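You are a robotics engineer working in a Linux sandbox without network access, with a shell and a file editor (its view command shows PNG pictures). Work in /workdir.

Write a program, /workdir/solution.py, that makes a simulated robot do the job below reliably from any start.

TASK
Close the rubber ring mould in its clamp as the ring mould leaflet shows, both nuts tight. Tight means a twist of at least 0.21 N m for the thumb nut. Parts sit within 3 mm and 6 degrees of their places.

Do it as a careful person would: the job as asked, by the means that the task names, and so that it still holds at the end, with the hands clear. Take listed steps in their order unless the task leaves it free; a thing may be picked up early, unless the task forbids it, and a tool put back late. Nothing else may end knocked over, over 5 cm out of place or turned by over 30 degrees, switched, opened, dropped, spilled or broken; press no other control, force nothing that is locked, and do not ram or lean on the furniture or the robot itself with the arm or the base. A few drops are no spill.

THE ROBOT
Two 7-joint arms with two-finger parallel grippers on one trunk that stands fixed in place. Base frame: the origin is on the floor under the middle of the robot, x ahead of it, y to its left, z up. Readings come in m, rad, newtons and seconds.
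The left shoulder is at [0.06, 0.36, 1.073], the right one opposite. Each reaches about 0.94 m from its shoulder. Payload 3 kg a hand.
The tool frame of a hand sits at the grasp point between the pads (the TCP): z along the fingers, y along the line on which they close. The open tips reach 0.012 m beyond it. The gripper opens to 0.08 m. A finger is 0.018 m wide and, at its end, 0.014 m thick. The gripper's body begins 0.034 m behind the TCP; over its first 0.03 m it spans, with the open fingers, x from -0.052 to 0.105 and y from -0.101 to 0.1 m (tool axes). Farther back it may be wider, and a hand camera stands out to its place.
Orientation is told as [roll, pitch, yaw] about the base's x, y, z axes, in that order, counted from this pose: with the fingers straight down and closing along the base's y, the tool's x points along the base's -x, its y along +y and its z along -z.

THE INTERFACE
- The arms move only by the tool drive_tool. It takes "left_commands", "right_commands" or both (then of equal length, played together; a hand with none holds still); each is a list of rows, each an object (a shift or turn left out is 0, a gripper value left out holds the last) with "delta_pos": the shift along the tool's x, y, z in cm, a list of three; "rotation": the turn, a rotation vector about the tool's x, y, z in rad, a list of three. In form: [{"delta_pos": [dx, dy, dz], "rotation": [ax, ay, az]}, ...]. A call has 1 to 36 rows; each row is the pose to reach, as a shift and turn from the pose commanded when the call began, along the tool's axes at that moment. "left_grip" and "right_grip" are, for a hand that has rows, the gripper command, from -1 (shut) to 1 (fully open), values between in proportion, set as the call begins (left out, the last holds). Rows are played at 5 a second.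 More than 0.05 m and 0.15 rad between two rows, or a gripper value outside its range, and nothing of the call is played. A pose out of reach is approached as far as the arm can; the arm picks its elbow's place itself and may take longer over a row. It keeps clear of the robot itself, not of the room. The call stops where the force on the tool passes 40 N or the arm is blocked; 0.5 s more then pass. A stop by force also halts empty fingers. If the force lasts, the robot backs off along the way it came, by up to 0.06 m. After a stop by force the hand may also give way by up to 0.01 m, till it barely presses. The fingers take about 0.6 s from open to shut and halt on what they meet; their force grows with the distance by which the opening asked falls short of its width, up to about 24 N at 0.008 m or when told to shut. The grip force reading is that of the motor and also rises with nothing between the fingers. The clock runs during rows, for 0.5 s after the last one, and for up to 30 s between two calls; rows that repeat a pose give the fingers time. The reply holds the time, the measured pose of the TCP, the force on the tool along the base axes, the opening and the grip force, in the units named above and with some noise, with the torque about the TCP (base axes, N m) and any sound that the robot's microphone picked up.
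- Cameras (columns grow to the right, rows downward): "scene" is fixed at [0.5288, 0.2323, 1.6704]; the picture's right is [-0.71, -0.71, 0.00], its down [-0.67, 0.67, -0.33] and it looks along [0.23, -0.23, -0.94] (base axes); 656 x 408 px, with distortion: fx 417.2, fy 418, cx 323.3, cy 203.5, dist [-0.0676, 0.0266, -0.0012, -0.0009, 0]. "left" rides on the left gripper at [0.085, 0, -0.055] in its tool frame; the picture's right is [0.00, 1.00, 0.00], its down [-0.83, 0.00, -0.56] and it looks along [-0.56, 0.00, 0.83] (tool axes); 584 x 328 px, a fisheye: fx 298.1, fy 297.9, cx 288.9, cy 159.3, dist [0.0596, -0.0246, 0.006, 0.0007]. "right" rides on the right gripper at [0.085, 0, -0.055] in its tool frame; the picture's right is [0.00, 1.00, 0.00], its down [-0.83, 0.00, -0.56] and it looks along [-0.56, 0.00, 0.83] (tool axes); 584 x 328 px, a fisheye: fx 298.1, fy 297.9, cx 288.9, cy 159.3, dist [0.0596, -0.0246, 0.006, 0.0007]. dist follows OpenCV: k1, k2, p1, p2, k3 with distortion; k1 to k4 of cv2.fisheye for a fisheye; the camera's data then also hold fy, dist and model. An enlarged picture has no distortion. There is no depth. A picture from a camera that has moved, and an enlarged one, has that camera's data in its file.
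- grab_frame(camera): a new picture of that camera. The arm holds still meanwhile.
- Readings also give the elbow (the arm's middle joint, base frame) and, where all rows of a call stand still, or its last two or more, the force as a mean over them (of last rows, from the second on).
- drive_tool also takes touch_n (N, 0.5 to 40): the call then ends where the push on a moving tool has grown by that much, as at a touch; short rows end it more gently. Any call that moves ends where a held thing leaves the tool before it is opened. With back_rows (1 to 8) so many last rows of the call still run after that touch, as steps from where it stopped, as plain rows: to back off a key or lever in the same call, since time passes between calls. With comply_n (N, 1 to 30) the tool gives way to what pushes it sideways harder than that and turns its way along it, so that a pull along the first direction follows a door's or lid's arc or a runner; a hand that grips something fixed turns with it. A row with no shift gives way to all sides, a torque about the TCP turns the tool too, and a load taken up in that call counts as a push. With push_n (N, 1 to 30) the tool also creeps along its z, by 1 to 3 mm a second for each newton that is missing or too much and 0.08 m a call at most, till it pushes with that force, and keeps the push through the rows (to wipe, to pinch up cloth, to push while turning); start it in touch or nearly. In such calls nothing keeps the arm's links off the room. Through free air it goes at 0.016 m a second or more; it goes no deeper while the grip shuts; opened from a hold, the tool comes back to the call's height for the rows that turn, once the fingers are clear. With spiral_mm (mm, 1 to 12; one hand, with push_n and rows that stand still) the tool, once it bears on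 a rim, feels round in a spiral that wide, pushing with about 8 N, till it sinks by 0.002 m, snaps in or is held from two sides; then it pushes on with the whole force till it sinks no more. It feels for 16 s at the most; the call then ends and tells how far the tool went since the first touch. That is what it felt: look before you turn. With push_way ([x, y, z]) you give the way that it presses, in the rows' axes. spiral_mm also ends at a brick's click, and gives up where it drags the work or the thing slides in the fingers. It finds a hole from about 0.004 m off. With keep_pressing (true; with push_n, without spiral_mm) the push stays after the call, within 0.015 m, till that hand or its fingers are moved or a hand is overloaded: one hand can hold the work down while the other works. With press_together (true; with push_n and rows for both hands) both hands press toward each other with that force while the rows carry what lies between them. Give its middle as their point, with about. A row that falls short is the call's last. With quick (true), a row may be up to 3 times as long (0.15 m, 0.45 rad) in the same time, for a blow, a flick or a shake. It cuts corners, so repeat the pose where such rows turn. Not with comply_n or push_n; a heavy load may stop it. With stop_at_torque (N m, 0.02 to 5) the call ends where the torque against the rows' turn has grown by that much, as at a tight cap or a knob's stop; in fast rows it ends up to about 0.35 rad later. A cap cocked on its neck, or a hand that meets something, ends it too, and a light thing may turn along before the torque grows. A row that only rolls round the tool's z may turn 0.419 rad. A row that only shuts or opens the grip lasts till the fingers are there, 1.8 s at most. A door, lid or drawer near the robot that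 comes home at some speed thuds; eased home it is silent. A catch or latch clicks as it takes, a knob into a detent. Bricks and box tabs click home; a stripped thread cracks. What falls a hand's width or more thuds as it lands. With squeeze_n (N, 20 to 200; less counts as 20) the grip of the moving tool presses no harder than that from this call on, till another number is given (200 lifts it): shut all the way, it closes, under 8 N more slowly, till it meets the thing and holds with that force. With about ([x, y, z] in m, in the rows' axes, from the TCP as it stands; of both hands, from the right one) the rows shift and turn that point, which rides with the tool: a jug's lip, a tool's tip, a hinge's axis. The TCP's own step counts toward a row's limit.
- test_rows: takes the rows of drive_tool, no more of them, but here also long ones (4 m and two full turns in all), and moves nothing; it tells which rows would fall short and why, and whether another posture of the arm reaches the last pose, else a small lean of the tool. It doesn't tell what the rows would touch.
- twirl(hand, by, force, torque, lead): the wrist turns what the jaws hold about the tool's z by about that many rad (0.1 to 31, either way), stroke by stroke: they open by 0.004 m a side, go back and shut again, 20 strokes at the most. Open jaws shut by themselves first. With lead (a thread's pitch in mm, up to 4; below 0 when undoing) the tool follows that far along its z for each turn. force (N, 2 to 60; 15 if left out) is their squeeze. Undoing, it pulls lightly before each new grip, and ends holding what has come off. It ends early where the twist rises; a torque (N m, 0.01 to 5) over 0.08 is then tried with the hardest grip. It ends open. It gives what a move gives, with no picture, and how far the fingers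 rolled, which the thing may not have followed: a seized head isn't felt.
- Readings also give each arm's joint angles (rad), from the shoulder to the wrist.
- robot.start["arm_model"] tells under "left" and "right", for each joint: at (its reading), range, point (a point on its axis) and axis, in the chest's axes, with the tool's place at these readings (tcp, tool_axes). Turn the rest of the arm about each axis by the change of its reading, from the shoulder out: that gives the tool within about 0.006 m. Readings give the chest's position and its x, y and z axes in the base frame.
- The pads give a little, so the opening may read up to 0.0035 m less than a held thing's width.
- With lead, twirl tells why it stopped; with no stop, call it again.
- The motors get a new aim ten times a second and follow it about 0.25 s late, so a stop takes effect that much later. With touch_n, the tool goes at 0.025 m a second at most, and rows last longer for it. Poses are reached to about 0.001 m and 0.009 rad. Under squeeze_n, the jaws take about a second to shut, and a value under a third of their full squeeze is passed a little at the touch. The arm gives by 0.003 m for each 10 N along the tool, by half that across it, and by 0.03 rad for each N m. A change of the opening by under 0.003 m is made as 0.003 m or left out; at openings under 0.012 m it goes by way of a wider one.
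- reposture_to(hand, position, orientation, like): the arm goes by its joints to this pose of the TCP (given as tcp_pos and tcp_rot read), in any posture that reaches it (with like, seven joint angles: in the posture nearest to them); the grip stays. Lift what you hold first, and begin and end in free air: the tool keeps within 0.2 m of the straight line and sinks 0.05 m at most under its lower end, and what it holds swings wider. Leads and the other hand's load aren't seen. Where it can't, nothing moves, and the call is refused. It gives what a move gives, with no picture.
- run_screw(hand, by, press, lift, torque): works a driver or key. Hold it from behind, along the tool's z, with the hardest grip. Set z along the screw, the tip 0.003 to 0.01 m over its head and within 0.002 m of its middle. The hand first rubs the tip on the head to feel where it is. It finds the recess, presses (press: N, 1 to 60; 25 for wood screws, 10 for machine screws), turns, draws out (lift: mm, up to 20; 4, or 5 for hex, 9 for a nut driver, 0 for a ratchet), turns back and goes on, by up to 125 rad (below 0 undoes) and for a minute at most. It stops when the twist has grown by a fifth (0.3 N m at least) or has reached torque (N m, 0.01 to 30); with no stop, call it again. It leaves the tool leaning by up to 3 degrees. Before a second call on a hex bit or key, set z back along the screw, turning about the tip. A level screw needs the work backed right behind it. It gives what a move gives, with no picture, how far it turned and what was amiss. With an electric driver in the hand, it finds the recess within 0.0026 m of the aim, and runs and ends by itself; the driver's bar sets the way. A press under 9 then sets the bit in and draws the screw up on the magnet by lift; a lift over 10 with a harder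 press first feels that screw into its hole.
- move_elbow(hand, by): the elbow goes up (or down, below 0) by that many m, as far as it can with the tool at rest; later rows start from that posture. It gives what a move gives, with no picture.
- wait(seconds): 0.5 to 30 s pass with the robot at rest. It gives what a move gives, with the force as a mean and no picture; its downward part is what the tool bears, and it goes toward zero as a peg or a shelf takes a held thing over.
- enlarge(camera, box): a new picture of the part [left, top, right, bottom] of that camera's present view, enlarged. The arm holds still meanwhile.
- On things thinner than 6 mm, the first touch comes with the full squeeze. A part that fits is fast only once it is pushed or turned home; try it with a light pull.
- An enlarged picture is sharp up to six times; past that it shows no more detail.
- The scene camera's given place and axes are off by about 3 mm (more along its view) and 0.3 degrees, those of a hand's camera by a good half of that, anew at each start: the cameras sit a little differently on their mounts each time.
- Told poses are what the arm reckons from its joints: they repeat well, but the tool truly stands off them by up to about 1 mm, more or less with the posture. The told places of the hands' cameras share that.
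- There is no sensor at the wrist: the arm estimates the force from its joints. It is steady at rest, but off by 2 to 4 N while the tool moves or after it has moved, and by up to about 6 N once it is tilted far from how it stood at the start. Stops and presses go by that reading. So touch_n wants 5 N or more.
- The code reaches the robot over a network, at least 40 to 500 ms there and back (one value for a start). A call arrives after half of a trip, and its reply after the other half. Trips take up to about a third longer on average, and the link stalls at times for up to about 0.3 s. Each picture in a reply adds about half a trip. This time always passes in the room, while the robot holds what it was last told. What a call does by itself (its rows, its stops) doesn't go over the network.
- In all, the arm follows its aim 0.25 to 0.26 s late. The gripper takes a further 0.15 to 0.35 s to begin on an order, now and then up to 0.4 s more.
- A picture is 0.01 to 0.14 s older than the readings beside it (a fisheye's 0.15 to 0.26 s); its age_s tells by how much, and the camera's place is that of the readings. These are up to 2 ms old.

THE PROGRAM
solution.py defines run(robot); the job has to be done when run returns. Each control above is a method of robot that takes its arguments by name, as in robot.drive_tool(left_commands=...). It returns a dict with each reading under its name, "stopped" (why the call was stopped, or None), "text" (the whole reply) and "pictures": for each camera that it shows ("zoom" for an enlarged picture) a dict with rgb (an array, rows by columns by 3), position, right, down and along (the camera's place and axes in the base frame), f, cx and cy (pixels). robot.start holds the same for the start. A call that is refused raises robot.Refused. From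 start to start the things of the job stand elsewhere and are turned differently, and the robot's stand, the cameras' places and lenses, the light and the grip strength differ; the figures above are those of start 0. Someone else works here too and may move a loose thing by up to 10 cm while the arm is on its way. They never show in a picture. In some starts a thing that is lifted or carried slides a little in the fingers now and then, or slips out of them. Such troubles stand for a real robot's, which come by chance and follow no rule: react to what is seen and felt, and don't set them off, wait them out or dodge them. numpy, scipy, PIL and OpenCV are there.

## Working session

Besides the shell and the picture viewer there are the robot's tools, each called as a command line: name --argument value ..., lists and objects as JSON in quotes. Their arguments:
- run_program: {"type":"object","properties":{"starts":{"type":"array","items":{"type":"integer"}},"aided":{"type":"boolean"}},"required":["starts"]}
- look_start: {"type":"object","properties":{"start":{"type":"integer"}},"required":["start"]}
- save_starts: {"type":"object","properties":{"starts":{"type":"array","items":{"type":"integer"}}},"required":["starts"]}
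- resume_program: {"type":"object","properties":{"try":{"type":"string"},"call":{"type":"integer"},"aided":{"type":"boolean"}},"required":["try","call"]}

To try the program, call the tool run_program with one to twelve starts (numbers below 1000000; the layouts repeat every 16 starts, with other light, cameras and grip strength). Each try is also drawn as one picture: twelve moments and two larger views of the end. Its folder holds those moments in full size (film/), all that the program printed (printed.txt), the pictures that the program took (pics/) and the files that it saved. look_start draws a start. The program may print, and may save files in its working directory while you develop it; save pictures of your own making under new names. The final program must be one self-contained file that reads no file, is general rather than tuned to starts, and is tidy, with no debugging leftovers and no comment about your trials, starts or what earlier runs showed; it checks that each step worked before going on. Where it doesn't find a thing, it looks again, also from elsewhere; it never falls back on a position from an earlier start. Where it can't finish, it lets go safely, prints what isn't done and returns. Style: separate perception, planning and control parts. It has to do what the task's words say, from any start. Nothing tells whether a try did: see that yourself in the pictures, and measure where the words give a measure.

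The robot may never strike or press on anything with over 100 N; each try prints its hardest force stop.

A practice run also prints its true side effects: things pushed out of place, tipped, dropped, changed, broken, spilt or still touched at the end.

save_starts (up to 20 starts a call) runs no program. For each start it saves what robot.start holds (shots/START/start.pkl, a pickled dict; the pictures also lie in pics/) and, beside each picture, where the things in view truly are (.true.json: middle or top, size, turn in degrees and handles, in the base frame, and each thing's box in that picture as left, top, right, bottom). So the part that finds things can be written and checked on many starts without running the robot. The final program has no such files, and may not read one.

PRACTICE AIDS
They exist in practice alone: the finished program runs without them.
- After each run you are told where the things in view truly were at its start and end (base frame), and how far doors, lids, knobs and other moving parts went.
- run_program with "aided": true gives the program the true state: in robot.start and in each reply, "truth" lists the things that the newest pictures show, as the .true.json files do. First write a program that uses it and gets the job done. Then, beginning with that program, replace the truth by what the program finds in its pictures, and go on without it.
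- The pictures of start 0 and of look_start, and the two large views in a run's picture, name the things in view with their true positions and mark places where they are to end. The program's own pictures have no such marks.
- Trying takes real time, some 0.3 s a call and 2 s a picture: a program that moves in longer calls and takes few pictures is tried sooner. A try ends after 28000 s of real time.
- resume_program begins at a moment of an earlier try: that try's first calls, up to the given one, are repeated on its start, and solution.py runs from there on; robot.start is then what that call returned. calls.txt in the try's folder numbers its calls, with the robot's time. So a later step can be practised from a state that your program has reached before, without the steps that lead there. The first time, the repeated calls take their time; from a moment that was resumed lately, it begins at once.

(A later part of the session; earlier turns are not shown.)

run_program --starts '[16,17,18,19,20,21,22,23]'

```text
start 16: the program ran to its end; ended at 16 s after 10 calls; force stops 0; side effects: none; picture: runs/008_start16/film.png
truly, at the start (base frame, m): mould clamp middle [0.764, 0.002, 0.776], turned -3.0 degrees; yellow mould half middle [0.642, 0.108, 0.748], turned 103.0 degrees; pink mould half middle [0.736, 0.148, 0.748], turned -25.0 degrees; pressure plate middle [0.606, -0.031, 0.744], turned -93.0 degrees; slim brass core middle [0.758, 0.222, 0.751], turned -47.0 degrees; stout brass core middle [0.607, 0.304, 0.751], turned -114.0 degrees; brass sprue bush middle [0.835, -0.176, 0.757], turned 112.0 degrees; thumb nut middle [0.83, -0.106, 0.747], turned -139.0 degrees; thumb nut middle [0.584, -0.17, 0.747], turned -52.0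 degrees; black case middle [0.68, 0.31, 0.749], turned -94.0 degrees; white card box right front ear middle [0.633, 0.392, 0.741], turned to -0.0 degrees (shut 90.0, open 0.0); orange case middle [0.77, 0.305, 0.749], turned -82.0 degrees; white card box right side middle [0.718, 0.392, 0.741], turned to 0.0 degrees (shut 90.0, open 0.0); white card box right back ear middle [0.801, 0.392, 0.741], turned to 0.0 degrees (shut 90.0, open 0.0); white card box wall top middle [0.61, 0.5, 0.741], turned to -0.0 degrees (shut 90.0, open 0.0); white card box front wall middle [0.635, 0.5, 0.741], turned to -0.0 degrees (shut 90.0, open 0.0)
truly, at the end (base frame, m): mould clamp middle [0.764, 0.002, 0.776], turned -3.0 degrees; yellow mould half middle [0.642, 0.108, 0.748], turned 103.0 degrees; pink mould half middle [0.736, 0.148, 0.748], turned -25.0 degrees; pressure plate middle [0.606, -0.031, 0.744], turned -93.0 degrees; slim brass core middle [0.758, 0.222, 0.751], turned -47.0 degrees; stout brass core middle [0.607, 0.304, 0.751], turned -114.0 degrees; brass sprue bush middle [0.835, -0.176, 0.757], turned 112.0 degrees; thumb nut middle [0.83, -0.106, 0.747], turned -139.0 degrees; thumb nut middle [0.584, -0.17, 0.747], turned -52.0 degrees; bush block middle [0.82, 0.14, 0.75], turned -90.0 degrees; black case middle [0.68, 0.31, 0.749], turned -94.0 degrees; orange case middle [0.77, 0.305, 0.749], turned -82.0 degrees; white card box right side middle [0.718, 0.392, 0.741], turned to 0.0 degrees (shut 90.0, open 0.0); white card box right front ear middle [0.633, 0.392, 0.741], turned to -0.0 degrees (shut 90.0, open 0.0); white card box right back ear middle [0.801, 0.392, 0.741], turned to 0.0 degrees (shut 90.0, open 0.0); ring mould leaflet middle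 [1.049, 0.085, 0.873], turned -84.0 degrees
truly, parts that move: white card box right front ear turns from 90 (shut) to 0 (open) degrees: -0 at the start, -0 to -0 on the way, -0 at the end; white card box right side turns from 90 (shut) to 0 (open) degrees: 0 at the start, 0 to 0 on the way, 0 at the end; white card box right back ear turns from 90 (shut) to 0 (open) degrees: 0 at the start, 0 to 0 on the way, 0 at the end; white card box wall top turns from 90 (shut) to 0 (open) degrees: -0 at the start, -0 to -0 on the way, -0 at the end; white card box front wall turns from 90 (shut) to 0 (open) degrees: -0 at the start, -0 to -0 on the way, -0 at the end; white card box inner wall turns from 90 (shut) to 0 (open) degrees: 0 at the start, 0 to 0 on the way, 0 at the end; white card box left front ear turns from 90 (shut) to 0 (open) degrees: -0 at the start, -0 to -0 on the way, -0 at the end

start 17: the program ran to its end; ended at 16 s after 10 calls; force stops 0; side effects: none; picture: runs/008_start17/film.png
truly, at the start (base frame, m): mould clamp middle [0.663, 0.028, 0.776], turned 5.0 degrees; yellow mould half middle [0.503, 0.28, 0.748], turned 40.0 degrees; pink mould half middle [0.424, -0.088, 0.748], turned 105.0 degrees; pressure plate middle [0.469, 0.056, 0.744], turned -95.0 degrees; slim brass core middle [0.504, -0.087, 0.751], turned -56.0 degrees; stout brass core middle [0.625, 0.294, 0.751], turned 83.0 degrees; brass sprue bush middle [0.638, -0.107, 0.757], turned 61.0 degrees; thumb nut middle [0.513, 0.183, 0.747], turned -101.0 degrees; thumb nut middle [0.566, -0.069, 0.747], turned -145.0 degrees; bush block middle [0.67, 0.19, 0.75], turned -90.0 degrees; orange case middle [0.62, 0.355, 0.749], turned -82.0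 degrees; ring mould leaflet middle [0.906, 0.15, 0.873], turned -97.0 degrees; black case middle [0.53, 0.36, 0.749], turned -94.0 degrees; white card box right back ear middle [0.651, 0.442, 0.741], turned to 0.0 degrees (shut 90.0, open 0.0); white card box right side middle [0.568, 0.442, 0.741], turned to 0.0 degrees (shut 90.0, open 0.0); white card box right lid wing middle [0.732, 0.452, 0.741], turned to 0.0 degrees (shut 90.0, open 0.0)
truly, at the end (base frame, m): mould clamp middle [0.663, 0.028, 0.776], turned 5.0 degrees; yellow mould half middle [0.503, 0.28, 0.748], turned 40.0 degrees; pink mould half middle [0.424, -0.088, 0.748], turned 105.0 degrees; pressure plate middle [0.469, 0.056, 0.744], turned -95.0 degrees; slim brass core middle [0.504, -0.087, 0.751], turned -56.0 degrees; stout brass core middle [0.625, 0.294, 0.751], turned 83.0 degrees; brass sprue bush middle [0.638, -0.107, 0.757], turned 61.0 degrees; thumb nut middle [0.513, 0.183, 0.747], turned -101.0 degrees; thumb nut middle [0.566, -0.069, 0.747], turned -145.0 degrees; ring mould leaflet middle [0.906, 0.15, 0.873], turned -97.0 degrees; bush block middle [0.67, 0.19, 0.75], turned -90.0 degrees; orange case middle [0.62, 0.355, 0.749], turned -82.0 degrees; black case middle [0.53, 0.36, 0.749], turned -94.0 degrees; white card box right back ear middle [0.651, 0.442, 0.741], turned to 0.0 degrees (shut 90.0, open 0.0)
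truly, parts that move: white card box right back ear turns from 90 (shut) to 0 (open) degrees: 0 at the start, 0 to 0 on the way, 0 at the end; white card box right side turns from 90 (shut) to 0 (open) degrees: 0 at the start, 0 to 0 on the way, 0 at the end; white card box right lid wing turns from 90 (shut) to 0 (open) degrees: 0 at the start, 0 to 0 on the way, 0 at the end; white card box inner wall turns from 90 (shut) to 0 (open) degrees: 0 at the start, 0 to 0 on the way, 0 at the end; white card box wall top turns from 90 (shut) to 0 (open) degrees: -0 at the start, -0 to -0 on the way, -0 at the end; white card box front wall turns from 90 (shut) to 0 (open) degrees: -0 at the start, -0 to -0 on the way, -0 at the end; white card box right front ear turns from 90 (shut) to 0 (open) degrees: -0 at the start, -0 to -0 on the way, -0 at the end; white card box left front ear turns from 90 (shut) to 0 (open) degrees: -0 at the start, -0 to -0 on the way, -0 at the end

start 18: the program ran to its end; ended at 19 s after 10 calls; force stops 0; side effects: none; picture: runs/008_start18/film.png
truly, at the start (base frame, m): mould clamp middle [0.579, 0.035, 0.776], turned 106.0 degrees; yellow mould half middle [0.528, 0.251, 0.748], turned -147.0 degrees; pink mould half middle [0.561, -0.114, 0.748], turned 122.0 degrees; pressure plate middle [0.429, 0.04, 0.744], turned -86.0 degrees; slim brass core middle [0.694, 0.099, 0.751], turned -44.0 degrees; stout brass core middle [0.678, -0.107, 0.751], turned -40.0 degrees; brass sprue bush middle [0.689, 0.057, 0.757], turned -16.0 degrees; thumb nut middle [0.472, -0.084, 0.747], turned 164.0 degrees; thumb nut middle [0.445, 0.262, 0.747], turned -129.0 degrees; black case middle [0.53, 0.36, 0.749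], turned -94.0 degrees; orange case middle [0.62, 0.355, 0.749], turned -82.0 degrees; white card box right front ear middle [0.483, 0.442, 0.741], turned to -0.0 degrees (shut 90.0, open 0.0); white card box right side middle [0.568, 0.442, 0.741], turned to 0.0 degrees (shut 90.0, open 0.0); bush block middle [0.67, 0.19, 0.75], turned -90.0 degrees; white card box right back ear middle [0.651, 0.442, 0.741], turned to 0.0 degrees (shut 90.0, open 0.0); white card box front wall middle [0.485, 0.55, 0.741], turned to -0.0 degrees (shut 90.0, open 0.0)
truly, at the end (base frame, m): mould clamp middle [0.579, 0.035, 0.776], turned 106.0 degrees; yellow mould half middle [0.528, 0.251, 0.748], turned -147.0 degrees; pink mould half middle [0.561, -0.114, 0.748], turned 122.0 degrees; pressure plate middle [0.429, 0.04, 0.744], turned -86.0 degrees; slim brass core middle [0.694, 0.099, 0.751], turned -44.0 degrees; stout brass core middle [0.678, -0.107, 0.751], turned -40.0 degrees; brass sprue bush middle [0.689, 0.057, 0.757], turned -16.0 degrees; thumb nut middle [0.472, -0.084, 0.747], turned 164.0 degrees; thumb nut middle [0.445, 0.262, 0.747], turned -129.0 degrees; ring mould leaflet middle [0.881, 0.103, 0.873], turned -84.0 degrees; bush block middle [0.67, 0.19, 0.75], turned -90.0 degrees; orange case middle [0.62, 0.355, 0.749], turned -82.0 degrees; black case middle [0.53, 0.36, 0.749], turned -94.0 degrees; white card box right back ear middle [0.651, 0.442, 0.741], turned to 0.0 degrees (shut 90.0, open 0.0)
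truly, parts that move: white card box right front ear turns from 90 (shut) to 0 (open) degrees: -0 at the start, -0 to -0 on the way, -0 at the end; white card box right side turns from 90 (shut) to 0 (open) degrees: 0 at the start, 0 to 0 on the way, 0 at the end; white card box right back ear turns from 90 (shut) to 0 (open) degrees: 0 at the start, 0 to 0 on the way, 0 at the end; white card box front wall turns from 90 (shut) to 0 (open) degrees: -0 at the start, -0 to -0 on the way, -0 at the end; white card box inner wall turns from 90 (shut) to 0 (open) degrees: 0 at the start, 0 to 0 on the way, 0 at the end; white card box wall top turns from 90 (shut) to 0 (open) degrees: -0 at the start, -0 to -0 on the way, -0 at the end; white card box left front ear turns from 90 (shut) to 0 (open) degrees: -0 at the start, -0 to -0 on the way, -0 at the end

start 19: the program ran to its end; ended at 16 s after 10 calls; force stops 0; side effects: none; picture: runs/008_start19/film.png
truly, at the start (base frame, m): mould clamp middle [0.559, -0.043, 0.776], turned 38.0 degrees; yellow mould half middle [0.479, 0.184, 0.748], turned -167.0 degrees; pink mould half middle [0.632, -0.213, 0.748], turned 62.0 degrees; pressure plate middle [0.608, 0.179, 0.744], turned 179.0 degrees; slim brass core middle [0.396, -0.037, 0.751], turned -170.0 degrees; stout brass core middle [0.689, -0.122, 0.751], turned 23.0 degrees; brass sprue bush middle [0.703, -0.001, 0.757], turned 166.0 degrees; thumb nut middle [0.564, 0.09, 0.747], turned 109.0 degrees; thumb nut middle [0.519, -0.217, 0.747], turned 164.0 degrees; bush block middle [0.67, 0.09, 0.75], turned -90.0 degrees; black case middle [0.53, 0.26, 0.749], turned -94.0 degrees; orange case middle [0.62, 0.255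, 0.749], turned -82.0 degrees; white card box right side middle [0.568, 0.342, 0.741], turned to 0.0 degrees (shut 90.0, open 0.0); white card box right front ear middle [0.483, 0.342, 0.741], turned to -0.0 degrees (shut 90.0, open 0.0); white card box right back ear middle [0.651, 0.342, 0.741], turned to 0.0 degrees (shut 90.0, open 0.0); white card box right lid wing middle [0.732, 0.352, 0.741], turned to 0.0 degrees (shut 90.0, open 0.0)
truly, at the end (base frame, m): mould clamp middle [0.559, -0.043, 0.776], turned 38.0 degrees; yellow mould half middle [0.479, 0.184, 0.748], turned -167.0 degrees; pink mould half middle [0.632, -0.213, 0.748], turned 62.0 degrees; pressure plate middle [0.608, 0.179, 0.744], turned 179.0 degrees; slim brass core middle [0.396, -0.037, 0.751], turned -170.0 degrees; stout brass core middle [0.689, -0.122, 0.751], turned 23.0 degrees; brass sprue bush middle [0.703, -0.001, 0.757], turned 166.0 degrees; thumb nut middle [0.564, 0.09, 0.747], turned 109.0 degrees; thumb nut middle [0.519, -0.217, 0.747], turned 164.0 degrees; bush block middle [0.67, 0.09, 0.75], turned -90.0 degrees; orange case middle [0.62, 0.255, 0.749], turned -82.0 degrees; ring mould leaflet middle [0.909, -0.01, 0.873], turned -71.0 degrees; black case middle [0.53, 0.26, 0.749], turned -94.0 degrees; white card box right back ear middle [0.651, 0.342, 0.741], turned to 0.0 degrees (shut 90.0, open 0.0); white card box right lid wing middle [0.732, 0.352, 0.741], turned to 0.0 degrees (shut 90.0, open 0.0); white card box right side middle [0.568, 0.342, 0.741], turned to 0.0 degrees (shut 90.0, open 0.0)
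truly, parts that move: white card box right side turns from 90 (shut) to 0 (open) degrees: 0 at the start, 0 to 0 on the way, 0 at the end; white card box right front ear turns from 90 (shut) to 0 (open) degrees: -0 at the start, -0 to -0 on the way, -0 at the end; white card box right back ear turns from 90 (shut) to 0 (open) degrees: 0 at the start, 0 to 0 on the way, 0 at the end; white card box right lid wing turns from 90 (shut) to 0 (open) degrees: 0 at the start, 0 to 0 on the way, 0 at the end; white card box inner wall turns from 90 (shut) to 0 (open) degrees: 0 at the start, 0 to 0 on the way, 0 at the end; white card box wall top turns from 90 (shut) to 0 (open) degrees: -0 at the start, -0 to -0 on the way, -0 at the end; white card box front wall turns from 90 (shut) to 0 (open) degrees: -0 at the start, -0 to -0 on the way, -0 at the end; white card box left front ear turns from 90 (shut) to 0 (open) degrees: -0 at the start, -0 to -0 on the way, -0 at the end

start 20: the program ran to its end; ended at 15 s after 10 calls; force stops 0; side effects: none; picture: runs/008_start20/film.png
truly, at the start (base frame, m): mould clamp middle [0.729, 0.117, 0.776], turned 162.0 degrees; yellow mould half middle [0.507, 0.245, 0.748], turned -46.0 degrees; pink mould half middle [0.7, -0.009, 0.748], turned 68.0 degrees; pressure plate middle [0.554, 0.004, 0.744], turned -71.0 degrees; slim brass core middle [0.779, 0.254, 0.751], turned -33.0 degrees; stout brass core middle [0.817, 0.241, 0.751], turned 173.0 degrees; brass sprue bush middle [0.527, 0.129, 0.757], turned -31.0 degrees; thumb nut middle [0.469, -0.045, 0.747], turned -11.0 degrees; thumb nut middle [0.508, -0.106, 0.747], turned 20.0 degrees; black case middle [0.58, 0.41, 0.749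], turned -94.0 degrees; orange case middle [0.67, 0.405, 0.749], turned -82.0 degrees; bush block middle [0.72, 0.24, 0.75], turned -90.0 degrees; white card box right front ear middle [0.533, 0.492, 0.741], turned to -0.0 degrees (shut 90.0, open 0.0); white card box right side middle [0.618, 0.492, 0.741], turned to 0.0 degrees (shut 90.0, open 0.0); white card box right back ear middle [0.701, 0.492, 0.741], turned to 0.0 degrees (shut 90.0, open 0.0); white card box right lid wing middle [0.782, 0.502, 0.741], turned to 0.0 degrees (shut 90.0, open 0.0)
truly, at the end (base frame, m): mould clamp middle [0.729, 0.117, 0.776], turned 162.0 degrees; yellow mould half middle [0.507, 0.245, 0.748], turned -46.0 degrees; pink mould half middle [0.7, -0.009, 0.748], turned 68.0 degrees; pressure plate middle [0.554, 0.004, 0.744], turned -71.0 degrees; slim brass core middle [0.779, 0.254, 0.751], turned -33.0 degrees; stout brass core middle [0.817, 0.241, 0.751], turned 173.0 degrees; brass sprue bush middle [0.527, 0.129, 0.757], turned -31.0 degrees; thumb nut middle [0.469, -0.045, 0.747], turned -11.0 degrees; thumb nut middle [0.508, -0.106, 0.747], turned 20.0 degrees; bush block middle [0.72, 0.24, 0.75], turned -90.0 degrees; ring mould leaflet middle [0.973, 0.109, 0.873], turned -90.0 degrees; orange case middle [0.67, 0.405, 0.749], turned -82.0 degrees; black case middle [0.58, 0.41, 0.749], turned -94.0 degrees
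truly, parts that move: white card box right front ear turns from 90 (shut) to 0 (open) degrees: -0 at the start, -0 to -0 on the way, -0 at the end; white card box right side turns from 90 (shut) to 0 (open) degrees: 0 at the start, 0 to 0 on the way, 0 at the end; white card box right back ear turns from 90 (shut) to 0 (open) degrees: 0 at the start, 0 to 0 on the way, 0 at the end; white card box right lid wing turns from 90 (shut) to 0 (open) degrees: 0 at the start, 0 to 0 on the way, 0 at the end; white card box inner wall turns from 90 (shut) to 0 (open) degrees: 0 at the start, 0 to 0 on the way, 0 at the end; white card box wall top turns from 90 (shut) to 0 (open) degrees: -0 at the start, -0 to -0 on the way, -0 at the end; white card box front wall turns from 90 (shut) to 0 (open) degrees: -0 at the start, -0 to -0 on the way, -0 at the end; white card box left front ear turns from 90 (shut) to 0 (open) degrees: -0 at the start, -0 to -0 on the way, -0 at the end

start 21: the program ran to its end; ended at 14 s after 10 calls; force stops 0; side effects: none; picture: runs/008_start21/film.png
truly, at the start (base frame, m): mould clamp middle [0.743, -0.032, 0.776], turned 165.0 degrees; yellow mould half middle [0.675, 0.309, 0.748], turned -71.0 degrees; pink mould half middle [0.706, 0.101, 0.748], turned 86.0 degrees; pressure plate middle [0.568, 0.151, 0.744], turned -78.0 degrees; slim brass core middle [0.747, 0.318, 0.751], turned -178.0 degrees; stout brass core middle [0.902, 0.154, 0.751], turned 166.0 degrees; brass sprue bush middle [0.642, 0.185, 0.757], turned -60.0 degrees; thumb nut middle [0.75, 0.214, 0.747], turned 41.0 degrees; thumb nut middle [0.6, -0.105, 0.747], turned 52.0 degrees; black case middle [0.68, 0.41, 0.749],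 turned -94.0 degrees; white card box right front ear middle [0.633, 0.492, 0.741], turned to -0.0 degrees (shut 90.0, open 0.0)
truly, at the end (base frame, m): mould clamp middle [0.743, -0.032, 0.776], turned 165.0 degrees; yellow mould half middle [0.675, 0.309, 0.748], turned -71.0 degrees; pink mould half middle [0.706, 0.101, 0.748], turned 86.0 degrees; pressure plate middle [0.568, 0.151, 0.744], turned -78.0 degrees; slim brass core middle [0.747, 0.318, 0.751], turned -178.0 degrees; stout brass core middle [0.902, 0.154, 0.751], turned 166.0 degrees; brass sprue bush middle [0.642, 0.185, 0.757], turned -60.0 degrees; thumb nut middle [0.75, 0.214, 0.747], turned 41.0 degrees; thumb nut middle [0.6, -0.105, 0.747], turned 52.0 degrees; bush block middle [0.82, 0.24, 0.75], turned -90.0 degrees; black case middle [0.68, 0.41, 0.749], turned -94.0 degrees; orange case middle [0.77, 0.405, 0.749], turned -82.0 degrees; ring mould leaflet middle [1.068, 0.199, 0.873], turned -92.0 degrees
truly, parts that move: white card box right front ear turns from 90 (shut) to 0 (open) degrees: -0 at the start, -0 to -0 on the way, -0 at the end; white card box inner wall turns from 90 (shut) to 0 (open) degrees: 0 at the start, 0 to 0 on the way, 0 at the end; white card box wall top turns from 90 (shut) to 0 (open) degrees: -0 at the start, -0 to -0 on the way, -0 at the end; white card box front wall turns from 90 (shut) to 0 (open) degrees: -0 at the start, -0 to -0 on the way, -0 at the end
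SHORT [0.001 0.001 0.003] [ 0. -0.  0.] None he tool's z of: [3.491, -4.189]
chest position: [0.0002, 0.0001, 1.0731]
chest axes: [[1.0, -0.0001, -0.0002], [0.0001, 1.0, 0.0], [0.0002, 0.0, 1.0]]

start 22: the program ran to its end; ended at 16 s after 10 calls; force stops 0; side effects: none; picture: runs/008_start22/film.png
truly, at the start (base frame, m): mould clamp middle [0.759, -0.02, 0.776], turned -164.0 degrees; yellow mould half middle [0.795, -0.171, 0.748], turned -78.0 degrees; pink mould half middle [0.602, -0.073, 0.748], turned 81.0 degrees; pressure plate middle [0.513, -0.064, 0.744], turned 102.0 degrees; slim brass core middle [0.578, 0.089, 0.751], turned 96.0 degrees; stout brass core middle [0.642, 0.057, 0.751], turned 145.0 degrees; brass sprue bush middle [0.87, 0.13, 0.757], turned -90.0 degrees; thumb nut middle [0.711, -0.238, 0.747], turned -47.0 degrees; thumb nut middle [0.545, -0.212, 0.747], turned -30.0 degrees; black case middle [0.63, 0.26, 0.749], turned -94.0 degrees; white card box right front ear middle [0.583, 0.342, 0.741], turned to -0.0 degrees (shut 90.0, open 0.0); white card box right side middle [0.668, 0.342, 0.741], turned to 0.0 degrees (shut 90.0, open 0.0); orange case middle [0.72, 0.255, 0.749], turned -82.0 degrees; white card box right back ear middle [0.751, 0.342, 0.741], turned to 0.0 degrees (shut 90.0, open 0.0); white card box front wall middle [0.585, 0.45, 0.741], turned to -0.0 degrees (shut 90.0, open 0.0); white card box wall top middle [0.56, 0.45, 0.741], turned to -0.0 degrees (shut 90.0, open 0.0)
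truly, at the end (base frame, m): mould clamp middle [0.759, -0.02, 0.776], turned -164.0 degrees; yellow mould half middle [0.795, -0.171, 0.748], turned -78.0 degrees; pink mould half middle [0.602, -0.073, 0.748], turned 81.0 degrees; pressure plate middle [0.513, -0.064, 0.744], turned 102.0 degrees; slim brass core middle [0.578, 0.089, 0.751], turned 96.0 degrees; stout brass core middle [0.642, 0.057, 0.751], turned 145.0 degrees; brass sprue bush middle [0.87, 0.13, 0.757], turned -90.0 degrees; thumb nut middle [0.711, -0.238, 0.747], turned -47.0 degrees; thumb nut middle [0.545, -0.212, 0.747], turned -30.0 degrees; orange case middle [0.72, 0.255, 0.749], turned -82.0 degrees; bush block middle [0.77, 0.09, 0.75], turned -90.0 degrees; black case middle [0.63, 0.26, 0.749], turned -94.0 degrees; white card box right side middle [0.668, 0.342, 0.741], turned to 0.0 degrees (shut 90.0, open 0.0); white card box right back ear middle [0.751, 0.342, 0.741], turned to 0.0 degrees (shut 90.0, open 0.0); white card box right front ear middle [0.583, 0.342, 0.741], turned to -0.0 degrees (shut 90.0, open 0.0); white card box right lid wing middle [0.832, 0.352, 0.741], turned to 0.0 degrees (shut 90.0, open 0.0)
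truly, parts that move: white card box right front ear turns from 90 (shut) to 0 (open) degrees: -0 at the start, -0 to -0 on the way, -0 at the end; white card box right side turns from 90 (shut) to 0 (open) degrees: 0 at the start, 0 to 0 on the way, 0 at the end; white card box right back ear turns from 90 (shut) to 0 (open) degrees: 0 at the start, 0 to 0 on the way, 0 at the end; white card box front wall turns from 90 (shut) to 0 (open) degrees: -0 at the start, -0 to -0 on the way, -0 at the end; white card box wall top turns from 90 (shut) to 0 (open) degrees: -0 at the start, -0 to -0 on the way, -0 at the end; white card box inner wall turns from 90 (shut) to 0 (open) degrees: 0 at the start, 0 to 0 on the way, 0 at the end; white card box left front ear turns from 90 (shut) to 0 (open) degrees: -0 at the start, -0 to -0 on the way, -0 at the end; white card box right lid wing turns from 90 (shut) to 0 (open) degrees: 0 at the start, 0 to 0 on the way, 0 at the end

start 23: the program ran to its end; ended at 16 s after 10 calls; force stops 0; side effects: none; picture: runs/008_start23/film.png
truly, at the start (base frame, m): mould clamp middle [0.688, 0.02, 0.776], turned -165.0 degrees; yellow mould half middle [0.543, -0.004, 0.748], turned 15.0 degrees; pink mould half middle [0.62, -0.116, 0.748], turned -41.0 degrees; pressure plate middle [0.475, 0.147, 0.744], turned -81.0 degrees; slim brass core middle [0.458, 0.262, 0.751], turned -91.0 degrees; stout brass core middle [0.543, -0.119, 0.751], turned 146.0 degrees; brass sprue bush middle [0.71, 0.204, 0.757], turned 140.0 degrees; thumb nut middle [0.471, -0.136, 0.747], turned -5.0 degrees; thumb nut middle [0.745, -0.182, 0.747], turned 157.0 degrees; black case middle [0.53, 0.31, 0.749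], turned -94.0 degrees; white card box right front ear middle [0.483, 0.392, 0.741], turned to -0.0 degrees (shut 90.0, open 0.0); orange case middle [0.62, 0.305, 0.749], turned -82.0 degrees; white card box right side middle [0.568, 0.392, 0.741], turned to 0.0 degrees (shut 90.0, open 0.0); white card box right back ear middle [0.651, 0.392, 0.741], turned to 0.0 degrees (shut 90.0, open 0.0); white card box front wall middle [0.485, 0.5, 0.741], turned to -0.0 degrees (shut 90.0, open 0.0); white card box wall top middle [0.46, 0.5, 0.741], turned to -0.0 degrees (shut 90.0, open 0.0)
truly, at the end (base frame, m): mould clamp middle [0.688, 0.02, 0.776], turned -165.0 degrees; yellow mould half middle [0.543, -0.004, 0.748], turned 15.0 degrees; pink mould half middle [0.62, -0.116, 0.748], turned -41.0 degrees; pressure plate middle [0.475, 0.147, 0.744], turned -81.0 degrees; slim brass core middle [0.458, 0.262, 0.751], turned -91.0 degrees; stout brass core middle [0.543, -0.119, 0.751], turned 146.0 degrees; brass sprue bush middle [0.71, 0.204, 0.757], turned 140.0 degrees; thumb nut middle [0.471, -0.136, 0.747], turned -5.0 degrees; thumb nut middle [0.745, -0.182, 0.747], turned 157.0 degrees; bush block middle [0.67, 0.14, 0.75], turned -90.0 degrees; ring mould leaflet middle [0.919, 0.016, 0.873], turned -87.0 degrees; orange case middle [0.62, 0.305, 0.749], turned -82.0 degrees; black case middle [0.53, 0.31, 0.749], turned -94.0 degrees; white card box right back ear middle [0.651, 0.392, 0.741], turned to 0.0 degrees (shut 90.0, open 0.0); white card box right lid wing middle [0.732, 0.402, 0.741], turned to 0.0 degrees (shut 90.0, open 0.0); white card box right side middle [0.568, 0.392, 0.741], turned to 0.0 degrees (shut 90.0, open 0.0)
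truly, parts that move: white card box right front ear turns from 90 (shut) to 0 (open) degrees: -0 at the start, -0 to -0 on the way, -0 at the end; white card box right side turns from 90 (shut) to 0 (open) degrees: 0 at the start, 0 to 0 on the way, 0 at the end; white card box right back ear turns from 90 (shut) to 0 (open) degrees: 0 at the start, 0 to 0 on the way, 0 at the end; white card box front wall turns from 90 (shut) to 0 (open) degrees: -0 at the start, -0 to -0 on the way, -0 at the end; white card box wall top turns from 90 (shut) to 0 (open) degrees: -0 at the start, -0 to -0 on the way, -0 at the end; white card box inner wall turns from 90 (shut) to 0 (open) degrees: 0 at the start, 0 to 0 on the way, 0 at the end; white card box left front ear turns from 90 (shut) to 0 (open) degrees: -0 at the start, -0 to -0 on the way, -0 at the end; white card box left side turns from 90 (shut) to 0 (open) degrees: 0 at the start, 0 to 0 on the way, 0 at the end
```

```bash
cd /workdir; cat runs/*start1[6-9]/printed.txt runs/*start2[0-3]/printed.txt | head
```

```text
SHORT [0.001 0.001 0.003] [ 0. -0.  0.] None he tool's z of: [3.491, -4.189]
chest position: [0.0002, 0.0001, 1.0731]
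chest axes: [[1.0, -0.0001, -0.0002], [0.0001, 1.0, 0.0], [0.0002, 0.0, 1.0]]
```

```bash
cd /workdir && ls && ls src runs && cat src/00_head.py src/10_geometry.py src/20_shapes.py
```

```text
dev_collect.py
dev_survey.py
dims.py
dims2.py
dl.py
explib.py
grid.py
mont.py
pics
runs
shots
solution.py
src
start0
v
runs:
001_start0
003_start0
004_start2
005_start2
006_start2
007_start11
008_start16
008_start17
008_start18
008_start19
008_start20
008_start21
008_start22
008_start23

src:
00_head.py
10_geometry.py
20_shapes.py
30_fit.py
45_arm.py
"""Close the rubber ring mould in its clamp, in the order of the leaflet.

The file has five parts: geometry, the shapes of the things, perception, planning and control.
Lengths are in metres, poses are 4 x 4 matrices, and a part's origin is the middle of its underside.
"""
import itertools
from dataclasses import dataclass, field

import cv2
import numpy as np
from scipy import ndimage
from scipy.spatial.transform import Rotation

MM = 0.001


class Trouble(Exception):
    """A step did not work out."""


# ======================================================================================
# Geometry
# ======================================================================================

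UP = np.array([0.0, 0.0, 1.0])
FINGERS_DOWN = np.diag([-1.0, 1.0, -1.0])


def rotation(vector):
    return Rotation.from_rotvec(vector).as_matrix()


def rotation_vector(matrix):
    return Rotation.from_matrix(matrix[:3, :3]).as_rotvec()


def make_pose(position=(0, 0, 0), axes=np.eye(3)):
    pose = np.eye(4)
    pose[:3, :3] = axes
    pose[:3, 3] = position
    return pose


def flat_pose(x=0.0, y=0.0, z=0.0, yaw=0.0):
    return make_pose((x, y, z), rotation(UP * yaw))


def tool_axes(yaw, tilt=0.0):
    """Fingers down, turned by yaw, then tipped away from the camera's side by tilt."""
    return rotation(UP * yaw) @ rotation([0, -tilt, 0]) @ FINGERS_DOWN


def inverse(pose):
    return make_pose(-pose[:3, :3].T @ pose[:3, 3], pose[:3, :3].T)


def transform(pose, points):
    return np.asarray(points) @ pose[:3, :3].T + pose[:3, 3]


def shifted(pose, shift):
    return make_pose(pose[:3, 3] + shift, pose[:3, :3])


def raised(pose, height):
    return shifted(pose, UP * height)


def nudged(pose, step):
    """The pose shifted by step[:3] and turned about its own origin by step[3:]."""
    return make_pose(pose[:3, 3] + step[:3], rotation(step[3:]) @ pose[:3, :3])


def yaw_of(pose):
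    return float(np.arctan2(pose[1, 0], pose[0, 0]))


def lean_of(pose):
    return float(np.arccos(np.clip(pose[2, 2], -1, 1)))


def wrapped(angle, period=2 * np.pi):
    return (angle + period / 2) % period - period / 2


def unit(vectors):
    return vectors / np.maximum(np.linalg.norm(vectors, axis=-1, keepdims=True), 1e-12)


def swing_between(start, end):
    """The rotation vector of the shortest turn that takes one direction to another."""
    axis = np.cross(start, end)
    return unit(axis) * np.arctan2(np.linalg.norm(axis), start @ end)


def slab_span(start, step, low, high):
    """The stretch of start + t * step that lies between low and high."""
    step = np.where(np.abs(step) < 1e-12, 1e-12, step)
    first, second = (low - start) / step, (high - start) / step
    return np.minimum(first, second), np.maximum(first, second)


@dataclass
class Box:
    low: tuple
    high: tuple

    def distance(self, points):
        beyond = np.maximum(self.low - points, points - self.high)
        return np.linalg.norm(np.maximum(beyond, 0), axis=-1) + np.minimum(beyond.max(-1), 0)

    def hides(self, eye, points, margin):
        enter, leave = slab_span(eye, points - eye, np.subtract(self.low, margin), np.add(self.high, margin))
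        return np.maximum(enter.max(-1), 0) < np.minimum(leave.min(-1), 1)

    def skin(self, spacing):
        ticks = [np.linspace(a, b, int(np.ceil((b - a) / spacing)) + 1) for a, b in zip(self.low, self.high)]
        points = np.stack(np.meshgrid(*ticks), -1).reshape(-1, 3)
        return points[self.distance(points) > -1e-6]


@dataclass
class Cylinder:
    radius: float
    bottom: float
    top: float
    centre: tuple = (0.0, 0.0)

    def distance(self, points):
        beyond = np.stack([np.linalg.norm(points[..., :2] - self.centre, axis=-1) - self.radius,
                           np.maximum(self.bottom - points[..., 2], points[..., 2] - self.top)], -1)
        return np.linalg.norm(np.maximum(beyond, 0), axis=-1) + np.minimum(beyond.max(-1), 0)

    def hides(self, eye, points, margin):
        start, step = eye[:2] - self.centre, points - eye
        square = np.maximum((step[:, :2] ** 2).sum(-1), 1e-12)
        nearest = -(step[:, :2] @ start) / square
        inside = nearest ** 2 - (start @ start - (self.radius + margin) ** 2) / square
        half = np.sqrt(np.maximum(inside, 0))
        enter, leave = slab_span(eye[2], step[:, 2], self.bottom - margin, self.top + margin)
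        enter, leave = np.maximum(enter, nearest - half), np.minimum(leave, nearest + half)
        return (inside > 0) & (np.maximum(enter, 0) < np.minimum(leave, 1))

    def skin(self, spacing):
        levels = np.linspace(self.bottom, self.top, int(np.ceil((self.top - self.bottom) / spacing)) + 1)
        return np.concatenate([circle(self.radius, z, self.centre, 12)[:, :3] for z in levels])

    def flanks(self, eye):
        """The two lines along which the side passes out of sight."""
        towards = eye[:2] - self.centre
        spread = np.arccos(min(self.radius / max(np.linalg.norm(towards), 1e-9), 1.0))
        angles = np.arctan2(towards[1], towards[0]) + np.array([-spread, spread])
        feet = self.centre + self.radius * np.stack([np.cos(angles), np.sin(angles)], -1)
        return np.concatenate([line((*foot, self.bottom), (*foot, self.top), 1 * MM) for foot in feet])


def line(start, end, spacing=2 * MM):
    """Samples of a straight edge: each row holds a point and the edge's direction there."""
    start, end = np.array(start), np.array(end)
    count = max(2, int(np.linalg.norm(end - start) / spacing))
    points = start + (np.arange(count)[:, None] + 1) / (count + 1) * (end - start)
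    return np.hstack([points, np.tile(unit(end - start), (count, 1))])


def circle(radius, z, centre=(0.0, 0.0), count=40):
    angles = np.arange(count) * 2 * np.pi / count
    cos, sin, one = np.cos(angles), np.sin(angles), np.ones(count)
    return np.stack([centre[0] + radius * cos, centre[1] + radius * sin, z * one, -sin, cos, 0 * one], -1)


def polygon(corners, z):
    return np.concatenate([line((*a, z), (*b, z)) for a, b in zip(corners, np.roll(corners, -1, 0))])


def rectangle(length, width):
    return np.array([(1, 1), (-1, 1), (-1, -1), (1, -1)]) * (length / 2, width / 2)


# ======================================================================================
# The shapes of the parts and of the hand
# ======================================================================================

@dataclass
class Shape:
    name: str
    colour: str
    height: float
    solids: list
    edges: np.ndarray
    face: np.ndarray
    round_sides: list = field(default_factory=list)
    period: float = 2 * np.pi
    width: float = 0.0

    @property
    def is_round(self):
        return self.period == 0

    @property
    def radius(self):
        return float(np.linalg.norm(self.edges[:, :2], axis=1).max())


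def block(length, width, bottom, top, x=0.0, y=0.0):
    return Box((x - length / 2, y - width / 2, bottom), (x + length / 2, y + width / 2, top))


BASE_TOP, RIB_TOP, STUD_TOP = 12 * MM, 17 * MM, 72 * MM
HALF_HEIGHT, BORE_DEPTH, PLATE_HEIGHT, STEM_LENGTH = 16 * MM, 8 * MM, 8 * MM, 20 * MM
STUDS = [(56 * MM, 0.0), (-56 * MM, 0.0)]
STOUT_BORE, SLIM_BORE, SPRUE = (16 * MM, 0.0), (-17 * MM, 0.0), (0.0, -17 * MM)
PLATE_TOP = BASE_TOP + 2 * HALF_HEIGHT + PLATE_HEIGHT


def face_points(xs, ys, z):
    return np.array([(x * MM, y * MM, z) for x in xs for y in ys])


def clamp_shape():
    ribs = [block(48 * MM, 5 * MM, BASE_TOP, RIB_TOP, y=side * 28.5 * MM) for side in (1, -1)]
    ribs += [block(5 * MM, 24 * MM, BASE_TOP, RIB_TOP, x=side * 39.5 * MM) for side in (1, -1)]
    studs = [Cylinder(3.95 * MM, BASE_TOP, STUD_TOP - 1 * MM, centre) for centre in STUDS]
    edges = [polygon(rectangle(149.4 * MM, 89.4 * MM), BASE_TOP - 0.6 * MM)]
    edges += [circle(3 * MM, STUD_TOP, centre, 14) for centre in STUDS]
    return Shape("clamp", "steel", BASE_TOP, [block(150 * MM, 90 * MM, 0, BASE_TOP)] + ribs + studs,
                 np.concatenate(edges), face_points((-68, -45, -20, 20, 45, 68), (-39, 39), BASE_TOP),
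                 [Cylinder(3.95 * MM, 22 * MM, STUD_TOP - 2 * MM, centre) for centre in STUDS], np.pi, 62 * MM)


def half_shape(name, colour, bevel, circles):
    corners = rectangle(72 * MM, 50 * MM)
    edges = [polygon(rectangle(72 * MM - bevel, 50 * MM - bevel), HALF_HEIGHT - bevel / 3), polygon(corners, bevel)]
    edges += [line((*corner, 0), (*corner, HALF_HEIGHT)) for corner in corners * (1 - bevel / 0.08)]
    edges += [circle(radius * MM, HALF_HEIGHT, centre, int(4 * radius + 8)) for radius, centre in circles]
    return Shape(name, colour, HALF_HEIGHT, [block(72 * MM, 50 * MM, 0, HALF_HEIGHT)], np.concatenate(edges),
                 face_points((-31, -16, 16, 31), (-20, 20), HALF_HEIGHT), width=50 * MM)


def plate_shape():
    edges = [polygon(rectangle(140 * MM, 52 * MM), PLATE_HEIGHT)]
    edges += [circle(4.6 * MM, PLATE_HEIGHT, centre, 28) for centre in STUDS]
    edges += [circle(3.8 * MM, PLATE_HEIGHT, (0.0, side * SPRUE[1]), 24) for side in (1, -1)]
    return Shape("pressure plate", "steel", PLATE_HEIGHT, [block(140 * MM, 52 * MM, 0, PLATE_HEIGHT)],
                 np.concatenate(edges), face_points((-64, -40, -18, 18, 40, 64), (-19, 19), PLATE_HEIGHT),
                 period=np.pi, width=52 * MM)


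def core_shape(name, radius):
    height, chamfer = 23 * MM, 1.35 * MM
    body = Cylinder(radius, chamfer, height - chamfer)
    edges = [circle(radius, body.top), circle(radius - 1.18 * MM, height), circle(radius, body.bottom)]
    return Shape(name, "brass", height, [body, Cylinder(radius - 1.18 * MM, 0, height)], np.concatenate(edges),
                 circle(radius / 2, height, count=6)[:, :3], [body], 0, 2 * radius)


def bush_shape():
    height = 34 * MM
    head, stem = Cylinder(8 * MM, STEM_LENGTH, height), Cylinder(2.8 * MM, 0, STEM_LENGTH)
    edges = [circle(8 * MM, height), circle(6.14 * MM, height), circle(8 * MM, STEM_LENGTH), circle(2.8 * MM, 0, count=16)]
    return Shape("sprue bush", "brass", height, [head, stem], np.concatenate(edges),
                 circle(7 * MM, height, count=8)[:, :3], [head, stem], 0, 16 * MM)


def nut_shape():
    height, collar = 15 * MM, 5 * MM
    corners = circle(15 * MM, 0, count=12)[:, :2]
    edges = [polygon(corners, height), polygon(corners, collar), circle(4.22 * MM, height, count=28)]
    return Shape("thumb nut", "black", height, [Cylinder(14.6 * MM, collar, height), Cylinder(10 * MM, 0, collar)],
                 np.concatenate(edges), circle(10 * MM, height, count=8)[:, :3], period=np.pi / 6, width=29 * MM)


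CLAMP, PLATE, BUSH, NUT = clamp_shape(), plate_shape(), bush_shape(), nut_shape()
YELLOW = half_shape("yellow mould half", "yellow", 0.3 * MM, [(12.8, STOUT_BORE), (10.54, SLIM_BORE)])
PINK = half_shape("pink mould half", "pink", 0.0, [(10.04, STOUT_BORE), (7.76, SLIM_BORE), (3.18, SPRUE)])
STOUT, SLIM = core_shape("stout core", 9.75 * MM), core_shape("slim core", 7.45 * MM)

FINGER_TIP = 12 * MM
FULL_OPENING = 80 * MM
HAND_BODY = [Box((-22 * MM, -101 * MM, -112 * MM), (22 * MM, 101 * MM, -34 * MM)),
             Box((-53 * MM, -18 * MM, -82 * MM), (-22 * MM, 18 * MM, -44 * MM)),
             Cylinder(46 * MM, -220 * MM, -100 * MM)]
HAND_CAMERA = Box((74 * MM, -14 * MM, -84 * MM), (109 * MM, 14 * MM, -48 * MM))


def hand_solids(opening):
    """The fingers and the hand's body in the tool's frame."""
    half = opening / 2
    fingers = []
    for side in (1, -1):
        fingers.append(block(19 * MM, 15 * MM, -9 * MM, FINGER_TIP, y=side * (half + 7 * MM)))
        fingers.append(block(21 * MM, 17 * MM, -21 * MM, -9 * MM, y=side * (half + 13.5 * MM)))
        fingers.append(block(21 * MM, 17 * MM, -34 * MM, -21 * MM, y=side * (half + 18 * MM)))
    return fingers + HAND_BODY
```

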